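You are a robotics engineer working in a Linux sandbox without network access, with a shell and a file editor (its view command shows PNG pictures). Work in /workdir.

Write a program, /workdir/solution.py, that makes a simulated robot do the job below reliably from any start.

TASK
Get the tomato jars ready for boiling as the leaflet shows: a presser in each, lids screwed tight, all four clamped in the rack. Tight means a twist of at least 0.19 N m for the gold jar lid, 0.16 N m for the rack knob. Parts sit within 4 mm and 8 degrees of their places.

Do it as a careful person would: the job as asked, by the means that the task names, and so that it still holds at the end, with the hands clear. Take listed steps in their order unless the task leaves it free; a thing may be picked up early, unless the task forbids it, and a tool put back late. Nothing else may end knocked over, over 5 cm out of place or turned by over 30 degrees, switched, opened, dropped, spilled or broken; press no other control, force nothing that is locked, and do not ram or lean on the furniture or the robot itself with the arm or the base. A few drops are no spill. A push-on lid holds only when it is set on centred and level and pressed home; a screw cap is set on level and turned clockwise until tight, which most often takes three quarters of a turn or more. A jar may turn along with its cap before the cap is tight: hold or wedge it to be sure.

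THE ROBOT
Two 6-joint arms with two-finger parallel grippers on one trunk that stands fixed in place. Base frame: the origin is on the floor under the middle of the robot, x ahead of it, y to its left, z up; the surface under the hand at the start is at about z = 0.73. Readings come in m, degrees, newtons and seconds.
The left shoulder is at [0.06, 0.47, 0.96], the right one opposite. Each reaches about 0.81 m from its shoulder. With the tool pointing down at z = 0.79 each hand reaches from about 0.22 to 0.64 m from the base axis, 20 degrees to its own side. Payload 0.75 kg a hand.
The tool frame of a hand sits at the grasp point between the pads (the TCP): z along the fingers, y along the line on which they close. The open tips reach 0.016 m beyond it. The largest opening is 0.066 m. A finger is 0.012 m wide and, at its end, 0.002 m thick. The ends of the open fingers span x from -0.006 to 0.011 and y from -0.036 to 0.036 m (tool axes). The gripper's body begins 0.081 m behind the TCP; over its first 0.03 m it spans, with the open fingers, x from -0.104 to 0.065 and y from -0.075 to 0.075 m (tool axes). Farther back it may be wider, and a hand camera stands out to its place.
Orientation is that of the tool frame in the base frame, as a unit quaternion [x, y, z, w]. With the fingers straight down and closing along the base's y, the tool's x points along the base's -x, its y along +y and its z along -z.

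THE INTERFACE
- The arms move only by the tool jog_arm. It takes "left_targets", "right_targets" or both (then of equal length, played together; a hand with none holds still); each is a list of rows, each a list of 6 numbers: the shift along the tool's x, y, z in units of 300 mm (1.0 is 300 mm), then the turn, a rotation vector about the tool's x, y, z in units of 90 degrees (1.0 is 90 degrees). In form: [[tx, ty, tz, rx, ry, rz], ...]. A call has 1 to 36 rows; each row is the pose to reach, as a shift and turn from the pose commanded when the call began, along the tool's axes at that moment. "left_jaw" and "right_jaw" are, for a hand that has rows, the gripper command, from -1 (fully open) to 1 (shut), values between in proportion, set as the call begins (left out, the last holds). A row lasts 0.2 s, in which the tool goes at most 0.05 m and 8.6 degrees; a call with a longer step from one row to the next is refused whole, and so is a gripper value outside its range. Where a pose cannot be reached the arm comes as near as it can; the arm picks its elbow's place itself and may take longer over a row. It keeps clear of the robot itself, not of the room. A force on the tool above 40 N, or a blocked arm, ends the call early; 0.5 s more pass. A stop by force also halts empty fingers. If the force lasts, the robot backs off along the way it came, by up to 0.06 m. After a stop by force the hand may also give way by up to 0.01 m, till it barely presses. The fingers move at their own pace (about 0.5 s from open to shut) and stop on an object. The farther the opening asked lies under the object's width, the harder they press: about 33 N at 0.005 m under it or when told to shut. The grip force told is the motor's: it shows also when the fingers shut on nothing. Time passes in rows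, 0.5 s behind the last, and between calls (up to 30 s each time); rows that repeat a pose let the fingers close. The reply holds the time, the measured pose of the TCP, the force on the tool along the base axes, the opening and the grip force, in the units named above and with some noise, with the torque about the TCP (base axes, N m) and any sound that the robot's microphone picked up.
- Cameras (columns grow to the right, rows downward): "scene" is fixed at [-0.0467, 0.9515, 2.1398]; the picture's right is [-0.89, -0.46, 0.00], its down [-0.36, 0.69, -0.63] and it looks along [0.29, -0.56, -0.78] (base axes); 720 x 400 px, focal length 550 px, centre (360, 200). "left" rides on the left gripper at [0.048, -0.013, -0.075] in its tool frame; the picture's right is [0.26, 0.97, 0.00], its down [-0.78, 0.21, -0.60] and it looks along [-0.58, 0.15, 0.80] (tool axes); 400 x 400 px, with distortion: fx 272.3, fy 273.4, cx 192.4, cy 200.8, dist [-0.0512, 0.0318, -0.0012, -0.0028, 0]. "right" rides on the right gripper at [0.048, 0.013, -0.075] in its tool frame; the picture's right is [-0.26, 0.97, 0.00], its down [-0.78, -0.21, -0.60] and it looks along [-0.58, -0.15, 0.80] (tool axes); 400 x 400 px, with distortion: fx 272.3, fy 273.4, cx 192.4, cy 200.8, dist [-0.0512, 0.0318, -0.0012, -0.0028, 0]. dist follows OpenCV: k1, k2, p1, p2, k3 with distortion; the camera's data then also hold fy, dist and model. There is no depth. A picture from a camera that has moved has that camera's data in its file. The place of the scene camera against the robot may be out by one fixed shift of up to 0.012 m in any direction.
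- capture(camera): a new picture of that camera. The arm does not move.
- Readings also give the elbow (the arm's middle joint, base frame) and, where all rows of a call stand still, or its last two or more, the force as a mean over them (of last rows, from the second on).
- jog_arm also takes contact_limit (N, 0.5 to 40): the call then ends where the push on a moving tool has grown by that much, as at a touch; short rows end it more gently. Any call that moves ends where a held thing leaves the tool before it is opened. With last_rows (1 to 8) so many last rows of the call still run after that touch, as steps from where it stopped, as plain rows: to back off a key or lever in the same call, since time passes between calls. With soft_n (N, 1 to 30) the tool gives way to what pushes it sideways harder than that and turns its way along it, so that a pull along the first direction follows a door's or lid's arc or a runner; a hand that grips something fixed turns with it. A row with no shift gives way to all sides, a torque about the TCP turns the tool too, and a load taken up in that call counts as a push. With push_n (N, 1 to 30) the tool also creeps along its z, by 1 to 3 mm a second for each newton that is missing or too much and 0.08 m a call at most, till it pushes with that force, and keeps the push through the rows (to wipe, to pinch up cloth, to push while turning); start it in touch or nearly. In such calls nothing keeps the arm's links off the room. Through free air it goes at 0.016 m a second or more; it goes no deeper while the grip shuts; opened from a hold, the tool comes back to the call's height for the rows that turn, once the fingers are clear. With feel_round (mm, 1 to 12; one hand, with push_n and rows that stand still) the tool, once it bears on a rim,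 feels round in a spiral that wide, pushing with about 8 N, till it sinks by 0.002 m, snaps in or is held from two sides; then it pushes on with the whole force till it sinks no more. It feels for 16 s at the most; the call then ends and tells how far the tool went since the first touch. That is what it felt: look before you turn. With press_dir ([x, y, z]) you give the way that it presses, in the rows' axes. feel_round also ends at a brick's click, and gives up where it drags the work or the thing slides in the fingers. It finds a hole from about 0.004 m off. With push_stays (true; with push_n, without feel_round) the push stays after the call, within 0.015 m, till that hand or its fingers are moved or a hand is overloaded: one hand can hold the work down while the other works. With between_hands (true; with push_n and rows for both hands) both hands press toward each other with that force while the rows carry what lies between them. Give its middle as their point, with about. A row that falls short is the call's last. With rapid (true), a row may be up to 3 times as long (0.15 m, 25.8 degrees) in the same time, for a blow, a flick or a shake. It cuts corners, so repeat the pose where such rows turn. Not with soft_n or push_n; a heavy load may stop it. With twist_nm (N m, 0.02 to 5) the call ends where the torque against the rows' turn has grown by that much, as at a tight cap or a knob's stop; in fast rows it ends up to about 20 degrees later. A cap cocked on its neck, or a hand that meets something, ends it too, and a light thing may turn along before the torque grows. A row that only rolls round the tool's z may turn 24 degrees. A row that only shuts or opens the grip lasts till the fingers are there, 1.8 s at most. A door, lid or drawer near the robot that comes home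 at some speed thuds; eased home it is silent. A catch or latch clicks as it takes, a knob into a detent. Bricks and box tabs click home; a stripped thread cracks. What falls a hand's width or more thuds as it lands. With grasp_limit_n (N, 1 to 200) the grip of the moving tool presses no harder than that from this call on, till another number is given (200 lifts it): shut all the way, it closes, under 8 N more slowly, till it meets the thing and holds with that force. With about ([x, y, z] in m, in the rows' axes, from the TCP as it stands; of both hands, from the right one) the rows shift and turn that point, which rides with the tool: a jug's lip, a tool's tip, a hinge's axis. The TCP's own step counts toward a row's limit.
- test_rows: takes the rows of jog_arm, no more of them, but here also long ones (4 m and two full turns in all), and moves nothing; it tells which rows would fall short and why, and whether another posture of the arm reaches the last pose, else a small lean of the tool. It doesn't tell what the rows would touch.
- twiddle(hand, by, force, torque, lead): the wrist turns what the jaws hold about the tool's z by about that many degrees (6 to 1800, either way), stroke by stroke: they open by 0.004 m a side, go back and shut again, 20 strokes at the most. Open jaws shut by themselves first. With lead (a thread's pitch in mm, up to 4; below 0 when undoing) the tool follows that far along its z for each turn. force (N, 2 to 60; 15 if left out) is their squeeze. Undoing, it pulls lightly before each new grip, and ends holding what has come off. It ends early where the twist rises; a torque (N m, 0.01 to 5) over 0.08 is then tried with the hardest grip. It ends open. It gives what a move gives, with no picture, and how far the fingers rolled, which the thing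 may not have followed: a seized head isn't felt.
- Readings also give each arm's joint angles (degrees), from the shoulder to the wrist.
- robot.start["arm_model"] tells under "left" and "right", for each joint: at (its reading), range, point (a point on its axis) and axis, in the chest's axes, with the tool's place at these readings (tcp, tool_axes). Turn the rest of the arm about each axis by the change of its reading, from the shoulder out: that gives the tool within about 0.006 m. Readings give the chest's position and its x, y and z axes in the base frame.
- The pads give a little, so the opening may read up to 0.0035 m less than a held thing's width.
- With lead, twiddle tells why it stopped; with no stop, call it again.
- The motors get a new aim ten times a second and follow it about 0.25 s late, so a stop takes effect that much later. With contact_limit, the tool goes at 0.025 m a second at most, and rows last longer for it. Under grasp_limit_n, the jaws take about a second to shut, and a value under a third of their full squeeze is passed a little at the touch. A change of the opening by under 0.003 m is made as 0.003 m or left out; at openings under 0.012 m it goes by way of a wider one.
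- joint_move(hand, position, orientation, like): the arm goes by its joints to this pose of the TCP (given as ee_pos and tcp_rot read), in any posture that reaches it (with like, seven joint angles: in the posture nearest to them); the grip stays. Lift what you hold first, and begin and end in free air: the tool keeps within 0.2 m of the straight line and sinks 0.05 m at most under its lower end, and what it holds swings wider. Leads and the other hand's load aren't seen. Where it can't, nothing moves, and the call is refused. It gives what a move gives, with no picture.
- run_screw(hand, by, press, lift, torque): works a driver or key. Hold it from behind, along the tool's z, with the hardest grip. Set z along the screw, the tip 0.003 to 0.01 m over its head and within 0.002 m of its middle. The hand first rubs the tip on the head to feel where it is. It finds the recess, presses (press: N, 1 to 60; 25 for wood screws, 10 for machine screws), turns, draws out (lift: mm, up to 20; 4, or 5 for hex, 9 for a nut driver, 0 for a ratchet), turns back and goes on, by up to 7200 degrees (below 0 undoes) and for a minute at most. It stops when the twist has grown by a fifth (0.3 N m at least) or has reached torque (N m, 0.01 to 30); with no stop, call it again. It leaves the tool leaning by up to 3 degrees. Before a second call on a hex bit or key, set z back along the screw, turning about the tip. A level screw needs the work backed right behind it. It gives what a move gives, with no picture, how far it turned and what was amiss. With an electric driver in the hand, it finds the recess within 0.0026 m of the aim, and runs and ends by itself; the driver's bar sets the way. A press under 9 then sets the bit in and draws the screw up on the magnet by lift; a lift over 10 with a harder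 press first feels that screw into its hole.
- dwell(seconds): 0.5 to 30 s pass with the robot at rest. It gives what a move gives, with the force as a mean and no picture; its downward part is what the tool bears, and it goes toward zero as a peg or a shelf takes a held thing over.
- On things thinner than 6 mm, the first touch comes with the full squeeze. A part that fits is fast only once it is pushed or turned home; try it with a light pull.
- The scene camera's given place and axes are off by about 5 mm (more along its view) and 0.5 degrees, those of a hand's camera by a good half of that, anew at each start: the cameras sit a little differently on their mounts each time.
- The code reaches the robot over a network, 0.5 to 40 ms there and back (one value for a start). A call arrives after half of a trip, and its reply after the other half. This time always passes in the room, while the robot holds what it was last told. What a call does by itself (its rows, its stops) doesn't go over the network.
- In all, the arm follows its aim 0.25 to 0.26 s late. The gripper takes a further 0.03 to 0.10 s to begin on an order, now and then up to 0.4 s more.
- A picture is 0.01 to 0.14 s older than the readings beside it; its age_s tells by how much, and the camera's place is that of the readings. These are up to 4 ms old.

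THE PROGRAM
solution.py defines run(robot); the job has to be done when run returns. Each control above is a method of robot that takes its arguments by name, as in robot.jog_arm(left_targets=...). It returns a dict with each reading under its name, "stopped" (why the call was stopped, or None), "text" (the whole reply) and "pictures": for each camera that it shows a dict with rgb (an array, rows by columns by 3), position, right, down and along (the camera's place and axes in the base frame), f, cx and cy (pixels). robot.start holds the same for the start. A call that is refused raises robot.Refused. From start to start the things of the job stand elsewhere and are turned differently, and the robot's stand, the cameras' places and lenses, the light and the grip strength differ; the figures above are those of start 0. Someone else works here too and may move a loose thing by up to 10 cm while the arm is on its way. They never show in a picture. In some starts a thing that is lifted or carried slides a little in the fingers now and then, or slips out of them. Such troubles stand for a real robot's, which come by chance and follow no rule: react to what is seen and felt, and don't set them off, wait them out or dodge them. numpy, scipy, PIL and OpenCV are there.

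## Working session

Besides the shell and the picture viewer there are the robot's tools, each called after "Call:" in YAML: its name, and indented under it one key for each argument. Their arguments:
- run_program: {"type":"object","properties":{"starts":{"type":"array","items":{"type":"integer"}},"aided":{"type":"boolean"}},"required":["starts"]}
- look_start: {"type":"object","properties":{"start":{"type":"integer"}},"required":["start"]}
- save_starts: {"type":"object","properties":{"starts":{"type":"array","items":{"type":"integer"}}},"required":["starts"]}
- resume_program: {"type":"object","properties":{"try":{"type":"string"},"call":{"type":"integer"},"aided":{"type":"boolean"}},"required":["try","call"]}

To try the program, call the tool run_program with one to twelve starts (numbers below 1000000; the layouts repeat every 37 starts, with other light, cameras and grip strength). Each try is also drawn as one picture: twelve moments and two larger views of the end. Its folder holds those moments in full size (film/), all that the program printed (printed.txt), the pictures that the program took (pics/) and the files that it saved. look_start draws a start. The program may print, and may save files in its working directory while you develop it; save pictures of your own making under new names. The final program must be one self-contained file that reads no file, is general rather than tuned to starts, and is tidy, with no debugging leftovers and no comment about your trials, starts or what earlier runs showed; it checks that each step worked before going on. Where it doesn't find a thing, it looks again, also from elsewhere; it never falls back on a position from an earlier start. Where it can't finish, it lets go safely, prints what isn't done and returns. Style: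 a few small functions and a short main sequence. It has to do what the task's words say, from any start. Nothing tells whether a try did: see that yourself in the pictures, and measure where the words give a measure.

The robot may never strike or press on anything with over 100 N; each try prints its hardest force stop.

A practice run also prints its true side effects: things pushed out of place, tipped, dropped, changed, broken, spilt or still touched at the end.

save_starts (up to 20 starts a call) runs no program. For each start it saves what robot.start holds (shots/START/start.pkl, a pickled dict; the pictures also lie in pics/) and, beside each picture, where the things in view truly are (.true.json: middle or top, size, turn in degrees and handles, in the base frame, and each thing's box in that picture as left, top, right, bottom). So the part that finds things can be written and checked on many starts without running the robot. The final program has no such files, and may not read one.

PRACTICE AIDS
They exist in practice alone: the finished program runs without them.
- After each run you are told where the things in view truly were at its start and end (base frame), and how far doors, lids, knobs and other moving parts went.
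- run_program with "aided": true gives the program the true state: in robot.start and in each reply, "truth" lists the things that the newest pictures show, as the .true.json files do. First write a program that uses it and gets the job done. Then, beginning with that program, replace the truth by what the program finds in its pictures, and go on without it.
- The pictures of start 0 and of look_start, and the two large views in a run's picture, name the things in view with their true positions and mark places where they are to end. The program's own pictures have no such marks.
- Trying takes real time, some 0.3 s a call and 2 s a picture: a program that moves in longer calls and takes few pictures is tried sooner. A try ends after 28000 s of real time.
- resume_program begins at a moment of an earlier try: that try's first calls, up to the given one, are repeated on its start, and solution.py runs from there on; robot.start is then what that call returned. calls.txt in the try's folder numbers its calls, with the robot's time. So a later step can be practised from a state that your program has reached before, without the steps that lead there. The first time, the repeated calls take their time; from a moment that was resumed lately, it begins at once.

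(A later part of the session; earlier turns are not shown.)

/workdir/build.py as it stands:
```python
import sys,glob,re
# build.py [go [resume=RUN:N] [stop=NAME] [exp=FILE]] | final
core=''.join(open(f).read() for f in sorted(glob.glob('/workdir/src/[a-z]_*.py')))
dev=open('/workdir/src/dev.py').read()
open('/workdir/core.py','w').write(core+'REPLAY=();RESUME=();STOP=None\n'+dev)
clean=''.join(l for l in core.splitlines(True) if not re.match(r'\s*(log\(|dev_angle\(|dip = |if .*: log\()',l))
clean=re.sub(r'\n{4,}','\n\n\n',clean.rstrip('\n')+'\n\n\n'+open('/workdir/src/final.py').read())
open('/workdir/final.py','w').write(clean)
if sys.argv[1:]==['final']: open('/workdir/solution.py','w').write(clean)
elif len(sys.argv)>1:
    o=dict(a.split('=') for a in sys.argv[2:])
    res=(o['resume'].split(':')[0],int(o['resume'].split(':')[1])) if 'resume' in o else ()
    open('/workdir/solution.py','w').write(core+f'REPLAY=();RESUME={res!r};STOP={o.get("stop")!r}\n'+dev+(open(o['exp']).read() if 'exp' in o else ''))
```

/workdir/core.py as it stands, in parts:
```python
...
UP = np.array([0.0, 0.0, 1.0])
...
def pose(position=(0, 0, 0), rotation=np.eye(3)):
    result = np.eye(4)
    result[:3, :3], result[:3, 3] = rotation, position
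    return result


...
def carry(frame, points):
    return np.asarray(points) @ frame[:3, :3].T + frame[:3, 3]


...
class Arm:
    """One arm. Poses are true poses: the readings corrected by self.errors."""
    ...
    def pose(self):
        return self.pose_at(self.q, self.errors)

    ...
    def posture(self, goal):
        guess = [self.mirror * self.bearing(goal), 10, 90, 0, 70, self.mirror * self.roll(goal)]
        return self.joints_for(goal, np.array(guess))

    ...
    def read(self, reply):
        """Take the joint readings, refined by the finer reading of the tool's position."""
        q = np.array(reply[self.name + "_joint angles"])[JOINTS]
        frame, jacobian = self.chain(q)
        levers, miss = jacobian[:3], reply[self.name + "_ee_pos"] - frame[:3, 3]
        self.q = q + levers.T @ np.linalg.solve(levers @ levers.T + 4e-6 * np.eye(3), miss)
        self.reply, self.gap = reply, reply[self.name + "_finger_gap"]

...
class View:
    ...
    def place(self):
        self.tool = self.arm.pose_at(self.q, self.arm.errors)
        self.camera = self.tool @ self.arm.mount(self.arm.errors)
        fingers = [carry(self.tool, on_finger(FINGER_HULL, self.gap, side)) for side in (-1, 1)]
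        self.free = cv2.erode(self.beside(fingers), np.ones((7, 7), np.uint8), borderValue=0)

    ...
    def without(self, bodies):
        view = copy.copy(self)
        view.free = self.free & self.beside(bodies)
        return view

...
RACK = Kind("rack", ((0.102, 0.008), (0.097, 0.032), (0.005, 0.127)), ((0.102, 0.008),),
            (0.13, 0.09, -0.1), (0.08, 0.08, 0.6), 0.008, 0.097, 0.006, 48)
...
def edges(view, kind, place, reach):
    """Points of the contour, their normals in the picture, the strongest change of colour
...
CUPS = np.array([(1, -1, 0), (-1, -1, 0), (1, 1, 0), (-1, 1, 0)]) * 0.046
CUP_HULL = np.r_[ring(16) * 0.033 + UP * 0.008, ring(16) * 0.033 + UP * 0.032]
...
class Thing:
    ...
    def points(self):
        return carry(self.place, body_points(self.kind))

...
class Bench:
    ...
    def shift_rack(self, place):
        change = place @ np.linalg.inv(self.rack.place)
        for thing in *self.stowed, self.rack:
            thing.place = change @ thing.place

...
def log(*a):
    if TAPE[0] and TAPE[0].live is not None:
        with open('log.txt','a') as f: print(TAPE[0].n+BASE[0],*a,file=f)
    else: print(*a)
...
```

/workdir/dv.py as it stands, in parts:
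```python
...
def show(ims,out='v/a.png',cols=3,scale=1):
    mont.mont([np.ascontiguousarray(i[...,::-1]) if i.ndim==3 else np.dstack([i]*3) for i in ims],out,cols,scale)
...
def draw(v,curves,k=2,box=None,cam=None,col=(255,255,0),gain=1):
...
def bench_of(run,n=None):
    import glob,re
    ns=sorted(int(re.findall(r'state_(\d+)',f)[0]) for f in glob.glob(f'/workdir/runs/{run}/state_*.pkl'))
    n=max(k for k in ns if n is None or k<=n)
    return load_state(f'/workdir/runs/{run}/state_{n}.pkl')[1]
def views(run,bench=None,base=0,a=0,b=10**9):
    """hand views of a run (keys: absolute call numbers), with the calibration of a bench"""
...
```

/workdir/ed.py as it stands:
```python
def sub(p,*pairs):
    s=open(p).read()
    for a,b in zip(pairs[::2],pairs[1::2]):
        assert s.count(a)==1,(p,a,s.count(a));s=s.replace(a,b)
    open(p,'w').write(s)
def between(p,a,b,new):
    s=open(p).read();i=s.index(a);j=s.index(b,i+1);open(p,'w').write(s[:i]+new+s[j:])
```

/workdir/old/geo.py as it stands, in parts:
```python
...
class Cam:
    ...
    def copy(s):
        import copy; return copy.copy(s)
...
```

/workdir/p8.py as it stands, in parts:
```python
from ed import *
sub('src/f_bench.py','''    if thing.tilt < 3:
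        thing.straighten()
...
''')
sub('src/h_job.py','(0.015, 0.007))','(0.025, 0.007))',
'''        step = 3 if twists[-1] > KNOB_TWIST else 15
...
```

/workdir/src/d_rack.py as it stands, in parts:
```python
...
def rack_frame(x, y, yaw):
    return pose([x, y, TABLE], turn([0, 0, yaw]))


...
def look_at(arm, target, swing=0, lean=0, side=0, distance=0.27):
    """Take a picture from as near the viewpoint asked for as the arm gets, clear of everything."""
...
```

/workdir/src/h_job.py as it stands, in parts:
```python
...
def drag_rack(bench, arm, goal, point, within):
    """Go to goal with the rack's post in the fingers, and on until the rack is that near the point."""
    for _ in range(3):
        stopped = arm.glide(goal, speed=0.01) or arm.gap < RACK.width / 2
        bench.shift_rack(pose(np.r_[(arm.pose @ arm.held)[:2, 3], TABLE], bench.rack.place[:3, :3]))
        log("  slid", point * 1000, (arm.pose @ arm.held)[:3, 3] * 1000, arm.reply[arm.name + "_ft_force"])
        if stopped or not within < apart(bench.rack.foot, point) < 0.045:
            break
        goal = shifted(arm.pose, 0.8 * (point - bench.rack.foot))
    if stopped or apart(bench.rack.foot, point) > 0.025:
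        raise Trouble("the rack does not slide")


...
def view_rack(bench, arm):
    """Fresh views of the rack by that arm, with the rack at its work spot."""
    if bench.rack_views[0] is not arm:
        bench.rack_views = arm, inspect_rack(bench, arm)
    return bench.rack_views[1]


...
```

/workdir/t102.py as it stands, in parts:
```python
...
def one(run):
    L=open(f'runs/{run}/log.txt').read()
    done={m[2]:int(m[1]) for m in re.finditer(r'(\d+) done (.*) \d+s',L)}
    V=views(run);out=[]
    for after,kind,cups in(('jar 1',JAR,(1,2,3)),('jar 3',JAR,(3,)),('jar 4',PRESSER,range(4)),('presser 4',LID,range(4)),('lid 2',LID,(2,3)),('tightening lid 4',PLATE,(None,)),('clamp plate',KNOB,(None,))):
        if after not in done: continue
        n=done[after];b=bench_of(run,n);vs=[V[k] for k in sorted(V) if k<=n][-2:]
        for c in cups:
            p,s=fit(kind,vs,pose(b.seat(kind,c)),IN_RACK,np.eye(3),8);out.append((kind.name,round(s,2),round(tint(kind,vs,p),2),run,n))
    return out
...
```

```bash
cd /workdir && cat > t103.py <<'E'
import glob,re,collections,numpy as np
np.set_printoptions(precision=2,suppress=True,linewidth=200)
S=collections.defaultdict(list)
for f in sorted(glob.glob('runs/05[1345]*/log.txt')):
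    step='';run=f.split('/')[1];rub=False;L=open(f).read().split('\n')
    for i,l in enumerate(L):
        m=re.search(r"== (\w+) \['?([a-z ]*)",l)
        if m: step=m[1]+' '+m[2];rub=False
        nums=[float(x) for x in re.findall(r'-?\d+\.?\d*',l)]
        if re.match(r'\d+ rack',l): S['rack support '+step].append((nums[-1],run,nums[0]))
        if '  watch' in l: S['watch support '+step].append((nums[-1],run,nums[0]));S['watch dist'].append((np.hypot(*nums[1:3]),run,nums[0]))
        if '  held' in l: S['held support '+step].append((nums[-1],run,nums[0]))
        if '  gripped' in l: S['gripped %d'%min((8,12,24,35,56),key=lambda w:abs(w-nums[1]))+(step if nums[1]>50 else '')].append((nums[1],run,nums[0]))
        if '  rub' in l or '  tight' in l: rub=True
        if '  fit' in l and step.startswith('tighten'): S['z '+step+str(rub)].append((nums[3],run,nums[0]))
        if '  fit' in l and step.startswith('pack') and 'done' in L[i+1]: S['z packed '+step].append((nums[3],run,nums[0]));S['tilt packed '+step].append((nums[4],run,nums[0]))
        if re.match(r'\d+   twist',l): S['twist'].append((nums[1],run,nums[0]))
for k in sorted(S):
    v=sorted(S[k]);a=np.array([x[0] for x in v]);print(k,len(v),a[:4],np.median(a).round(2),a[-3:])
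E
python t103.py
```

```text
gripped 12 111 [10.2 10.2 10.3 10.3] 10.6 [10.9 10.9 10.9]
gripped 24 27 [22.2 22.2 22.3 22.3] 22.6 [23.  23.  23.1]
gripped 35 26 [33.4 33.5 33.5 33.8] 34.6 [34.7 34.9 34.9]
gripped 56pack jar 124 [55.  55.2 55.2 55.3] 55.9 [56.4 56.4 56.6]
gripped 56pack lid 112 [53.8 54.  54.1 54.1] 55.0 [55.4 55.4 55.4]
gripped 56tighten_lid  1 [56.] 56.0 [56.]
gripped 8 29 [7.2 7.3 7.3 7.3] 7.4 [7.5 7.5 7.6]
held support pack clamp plate 34 [0.79 0.84 0.85 0.85] 0.9 [0.95 0.96 0.96]
held support pack jar 132 [0.56 0.58 0.58 0.6 ] 0.73 [0.95 0.95 0.98]
held support pack knob 28 [0.71 0.72 0.74 0.74] 0.8 [0.83 0.83 0.83]
held support pack lid 224 [0.5  0.61 0.83 0.84] 0.93 [0.98 0.98 0.99]
held support pack presser 129 [0.65 0.76 0.77 0.78] 0.92 [0.97 0.97 0.98]
held support tighten_lid  4 [0.3  0.72 0.78 0.81] 0.75 [0.72 0.78 0.81]
rack support pack clamp plate 52 [0.59 0.61 0.65 0.65] 0.88 [0.95 0.96 0.96]
rack support pack jar 227 [0.18 0.7  0.71 0.72] 0.95 [0.99 0.99 0.99]
rack support pack knob 27 [0.59 0.61 0.61 0.65] 0.81 [0.91 0.93 0.96]
rack support pack lid 155 [0.81 0.82 0.82 0.82] 0.9 [0.97 0.98 0.99]
rack support pack presser 129 [0.7  0.71 0.72 0.72] 0.96 [0.98 0.99 0.99]
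rack support survey  26 [0.83 0.84 0.86 0.87] 0.9 [0.92 0.92 0.94]
rack support tighten_knob  34 [0.63 0.63 0.66 0.68] 0.9 [0.96 0.97 0.98]
rack support tighten_lid  131 [0.82 0.82 0.84 0.84] 0.92 [0.98 0.99 0.99]
tilt packed pack clamp plate 25 [0.  0.1 0.1 0.1] 0.2 [0.3 0.3 0.3]
tilt packed pack jar 104 [0.1 0.2 0.3 0.3] 0.6 [3.3 3.9 4.3]
tilt packed pack knob 25 [0.1 0.1 0.2 0.2] 0.4 [0.9 1.  2.7]
tilt packed pack lid 100 [0.  0.1 0.1 0.1] 0.6 [1.6 1.7 1.8]
tilt packed pack presser 100 [0.1 0.1 0.1 0.1] 0.6 [1.4 1.4 1.6]
twist 100 [0.21 0.21 0.23 0.23] 0.26 [0.32 0.33 0.35]
watch dist 496 [0.05 0.09 0.14 0.15] 1.16 [3.86 3.88 4.03]
watch support pack clamp plate 27 [0.9  0.9  0.91 0.91] 0.94 [0.96 0.96 0.97]
watch support pack jar 106 [0.72 0.76 0.79 0.79] 0.9 [0.97 0.97 0.97]
watch support pack knob 26 [0.85 0.86 0.87 0.89] 0.94 [0.97 0.98 0.98]
watch support pack lid 103 [0.77 0.79 0.83 0.83] 0.94 [0.97 0.97 0.98]
watch support pack presser 108 [0.74 0.82 0.82 0.83] 0.93 [0.97 0.97 0.97]
watch support tighten_knob  25 [0.76 0.84 0.85 0.85] 0.91 [0.95 0.96 0.97]
watch support tighten_lid  101 [0.78 0.84 0.84 0.85] 0.93 [0.97 0.97 0.97]
z packed pack clamp plate 25 [821.02 821.2  821.39 821.44] 821.54 [821.93 822.07 822.23]
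z packed pack jar 104 [735.56 735.88 735.89 735.93] 736.74 [738.86 739.5  741.39]
z packed pack knob 25 [849.64 849.78 849.8  849.88] 850.17 [850.71 850.84 850.96]
z packed pack lid 100 [812.35 812.55 812.56 812.58] 813.34 [814.15 814.16 814.28]
z packed pack presser 100 [798.62 798.66 798.68 798.74] 799.42 [800.07 800.15 800.39]
z tighten_knob False 25 [849.51 849.79 849.99 850.05] 850.27 [850.62 850.67 851.2 ]
z tighten_knob True 25 [841.77 842.27 842.36 842.44] 842.77 [843.36 843.42 843.47]
z tighten_lid False 104 [805.69 807.2  812.37 812.41] 813.2 [814.3  814.34 814.4 ]
z tighten_lid True 100 [808.75 808.76 808.76 808.77] 809.3 [810.06 810.23 810.46]
```

```bash
cd /workdir && grep -E "^[0-9]+ rack .* 0\.(5[0-9]?|6[0-5]?)$" runs/04[2-9]*/log.txt runs/05[1345]*/log.txt | head -40; cat > t104.py <<'E'
from dv import *
import sys,re
core.log=lambda *a:None
ims=[]
for run in sys.argv[1:]:
    n=[int(m[1]) for m in re.finditer(r'(\d+) done clamp',open(f'runs/{run}/log.txt').read())][0]
    b=bench_of(run,n);V=views(run,b,a=n-8,b=n);vs=list(V.values())[-2:]
    hiding=[carry(b.rack.place,cup+CUP_HULL) for cup in CUPS]+[t.points[::5] for t in b.stowed]
    for v in vs:
        w=v.without(hiding);p,_,seen,st=edges(w,RACK,pose(b.rack.foot),2)
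        print(run,len(p),np.round(st).astype(int));ims.append(draw(v,[carry(pose(b.rack.foot),p)],k=1,col=(255,0,255)))
show(ims,cols=2,scale=1.3)
E
python t104.py 054_start231 054_start157
```

```text
runs/042_start20/log.txt:77 rack [436.82 -87.57] 0.62
runs/042_start21/log.txt:78 rack [491.77  16.48] 0.59
runs/042_start22/log.txt:80 rack [514.67 -93.33] 0.65
runs/042_start24/log.txt:79 rack [463.84   8.5 ] 0.62
runs/042_start26/log.txt:77 rack [486.04 -41.99] 0.63
runs/044_start45/log.txt:78 rack [618.44 -87.92] 0.52
runs/044_start51/log.txt:78 rack [535.42 -46.02] 0.6
runs/044_start53/log.txt:78 rack [525.51 -94.74] 0.61
runs/044_start57/log.txt:77 rack [436.91 -88.03] 0.65
runs/044_start63/log.txt:79 rack [484.88 -41.99] 0.62
runs/045_start37/log.txt:78 rack [457.26 -42.78] 0.56
runs/045_start37/log.txt:130 rack [294.58   2.72] 0.57
runs/045_start39/log.txt:78 rack [529.65 -40.67] 0.59
runs/045_start41/log.txt:77 rack [445.04 -35.5 ] 0.6
runs/045_start46/log.txt:104 rack [478.1  109.83] 0.65
runs/045_start46/log.txt:117 rack [293.31  32.78] 0.64
runs/045_start54/log.txt:77 rack [484.99   6.4 ] 0.64
runs/046_start54/log.txt:1113 rack [304.35   7.06] 0.63
runs/046_start54/log.txt:1117 rack [304.24   6.89] 0.61
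runs/046_start54/log.txt:1200 rack [293.95 -24.19] 0.65
runs/046_start54/log.txt:1228 rack [293.97 -24.01] 0.6
runs/046_start54/log.txt:1453 rack [293.51 -24.5 ] 0.59
runs/049_start78/log.txt:888 rack [303.43   6.14] 0.6
runs/051_start131/log.txt:998 rack [302.98 -25.77] 0.61
runs/051_start131/log.txt:1259 rack [302.81 -25.82] 0.63
runs/051_start74/log.txt:878 rack [298.87   0.96] 0.65
runs/051_start74/log.txt:911 rack [298.78   1.1 ] 0.65
runs/051_start83/log.txt:1148 rack [297.51  46.08] 0.59
runs/051_start83/log.txt:1178 rack [297.62  45.89] 0.59
runs/054_start192/log.txt:937 rack [302.39 -58.54] 0.61
runs/054_start192/log.txt:968 rack [302.65 -58.61] 0.61
runs/054_start192/log.txt:1230 rack [302.33 -59.25] 0.63
runs/054_start194/log.txt:822 rack [303.09  59.81] 0.65
runs/054_start231/log.txt:949 rack [302.39  59.16] 0.65
054_start231 17 [57 40 55 35 55 55 60 56 48 36 29 21 20 19 13 12 14]
054_start231 26 [22 18 23 28 26 24 66 51 58 57 59 57 59 60 63 63 65 65 62 60 62 62 61 58 61 56]
054_start157 41 [ 48  45  48  42  47  46  46  43 136 147  46  45  37  39  42  41  33  32  30  24  22  17  13  10  14  30  31  39  42  47  41  40  41  35  34  30  20  14  15  13  13]
054_start157 20 [34 27 13 45 52 84 66 73 71 78 67 66 62 68 65 60 55 66 72 83]
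```

View /workdir/v/a.png

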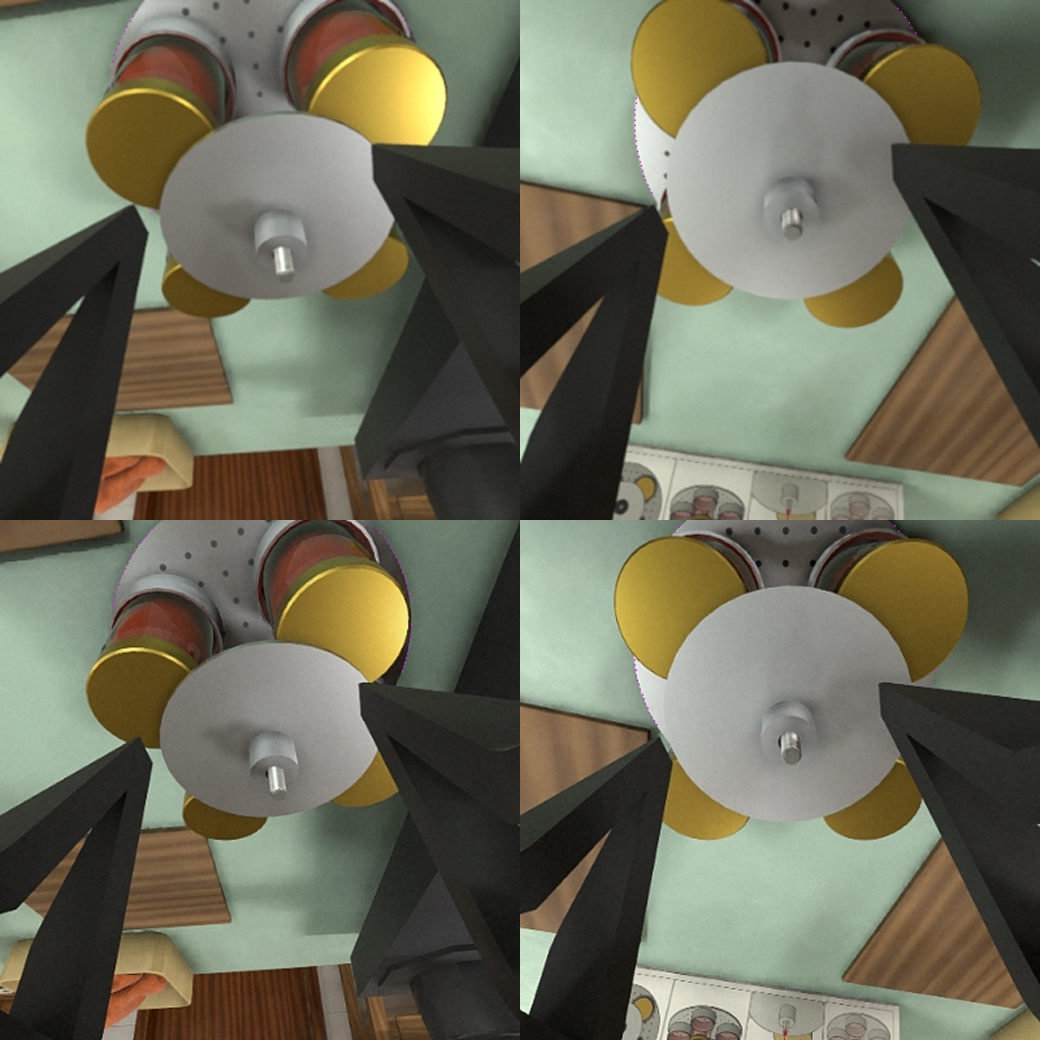

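```bash
cd /workdir && cat > t105.py <<'E'
from dv import *
import sys,re
core.log=lambda *a:None
run='054_start231'
n=[int(m[1]) for m in re.finditer(r'(\d+) done knob',open(f'runs/{run}/log.txt').read())][0]
b=bench_of(run,n);V=views(run,b,a=n-60,b=n);T={v.arm.name:v for v in V.values() if v.gap>.06}
def move(s,goal,**k): s.q=s.posture(goal)
def look(s):
    v=copy.copy(T[s.name]);v.arm=s;v.q=s.q.copy();v.place();return v
Arm.move,Arm.look=move,look
for d,ang in((.22,((35,10),(-35,-5))),(.25,((35,10),(-35,-5))),(.27,((35,10),(-35,-5))),(.31,((35,10),(-35,-5)))):
  N=[]
  for y in(-.07,-.035,0,.035,.07):
    for yaw in range(-60,30,10):
        b.shift_rack(rack_frame(.3,y,yaw))
        for arm in b.arms:
            vs=[look_at(arm,b.rack.foot+.04*UP,s,l,distance=d) for s,l in ang]
            hiding=[carry(b.rack.place,cup+CUP_HULL) for cup in CUPS]+[t.points[::5] for t in b.stowed]
            N.append(sum(len(edges(v.without(hiding),RACK,pose(b.rack.foot),2)[0]) for v in vs))
  print(d,np.percentile(N,[0,2,10,50,90]))
E
python t105.py
```

```text
0.22 [36.   39.78 50.9  72.5  94.  ]
0.25 [ 85.    89.12  92.   109.   121.  ]
0.27 [122.  124.  130.9 147.  154.1]
0.31 [153.  154.  163.9 178.  192.1]
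```

```bash
cd /workdir && cat > t106.py <<'E'
import glob,re,numpy as np
np.set_printoptions(precision=2,suppress=True,linewidth=200)
D=[]
for f in sorted(glob.glob('runs/04[89]*/log.txt')+glob.glob('runs/05[1345]*/log.txt')):
    L=open(f).read().split('\n');num=lambda l:np.array([float(x) for x in re.findall(r'-?\d+\.?\d*',l)][1:3])
    try: i=[k for k,l in enumerate(L) if 'done clamp' in l][0];j=[k for k,l in enumerate(L) if 'done knob' in l][0]
    except IndexError: continue
    if any(' rack ' in l for l in L[i:j-2]): continue
    D.append(np.r_[num(L[i-2])-num(L[j-1]),num(L[i-1])-num(L[j-1])])
D=np.array(D);print(len(D),D.mean(0),D.std(0),np.abs(D).max(0))
E
python t106.py
```

```text
37 [-0.17  0.08  0.1   0.32] [0.21 0.29 0.42 0.39] [0.69 0.74 0.85 1.  ]
```

```bash
cd /workdir && python - <<'E'
from ed import *
sub('src/f_bench.py','''    for _ in range(3):
        views = [look_at(arm, bench.rack.foot + 0.04 * UP, swing, lean, distance=0.22)''','''    for distance in 0.22, 0.25, 0.28:
        views = [look_at(arm, bench.rack.foot + 0.04 * UP, swing, lean, distance=distance)''')
sub('src/h_job.py','"""Fresh views of the rack by that arm, with the rack at its work spot."""','"""Views of the rack as it is now, by that arm."""')
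E
python build.py && python build.py go
```

```text
(no output)
```

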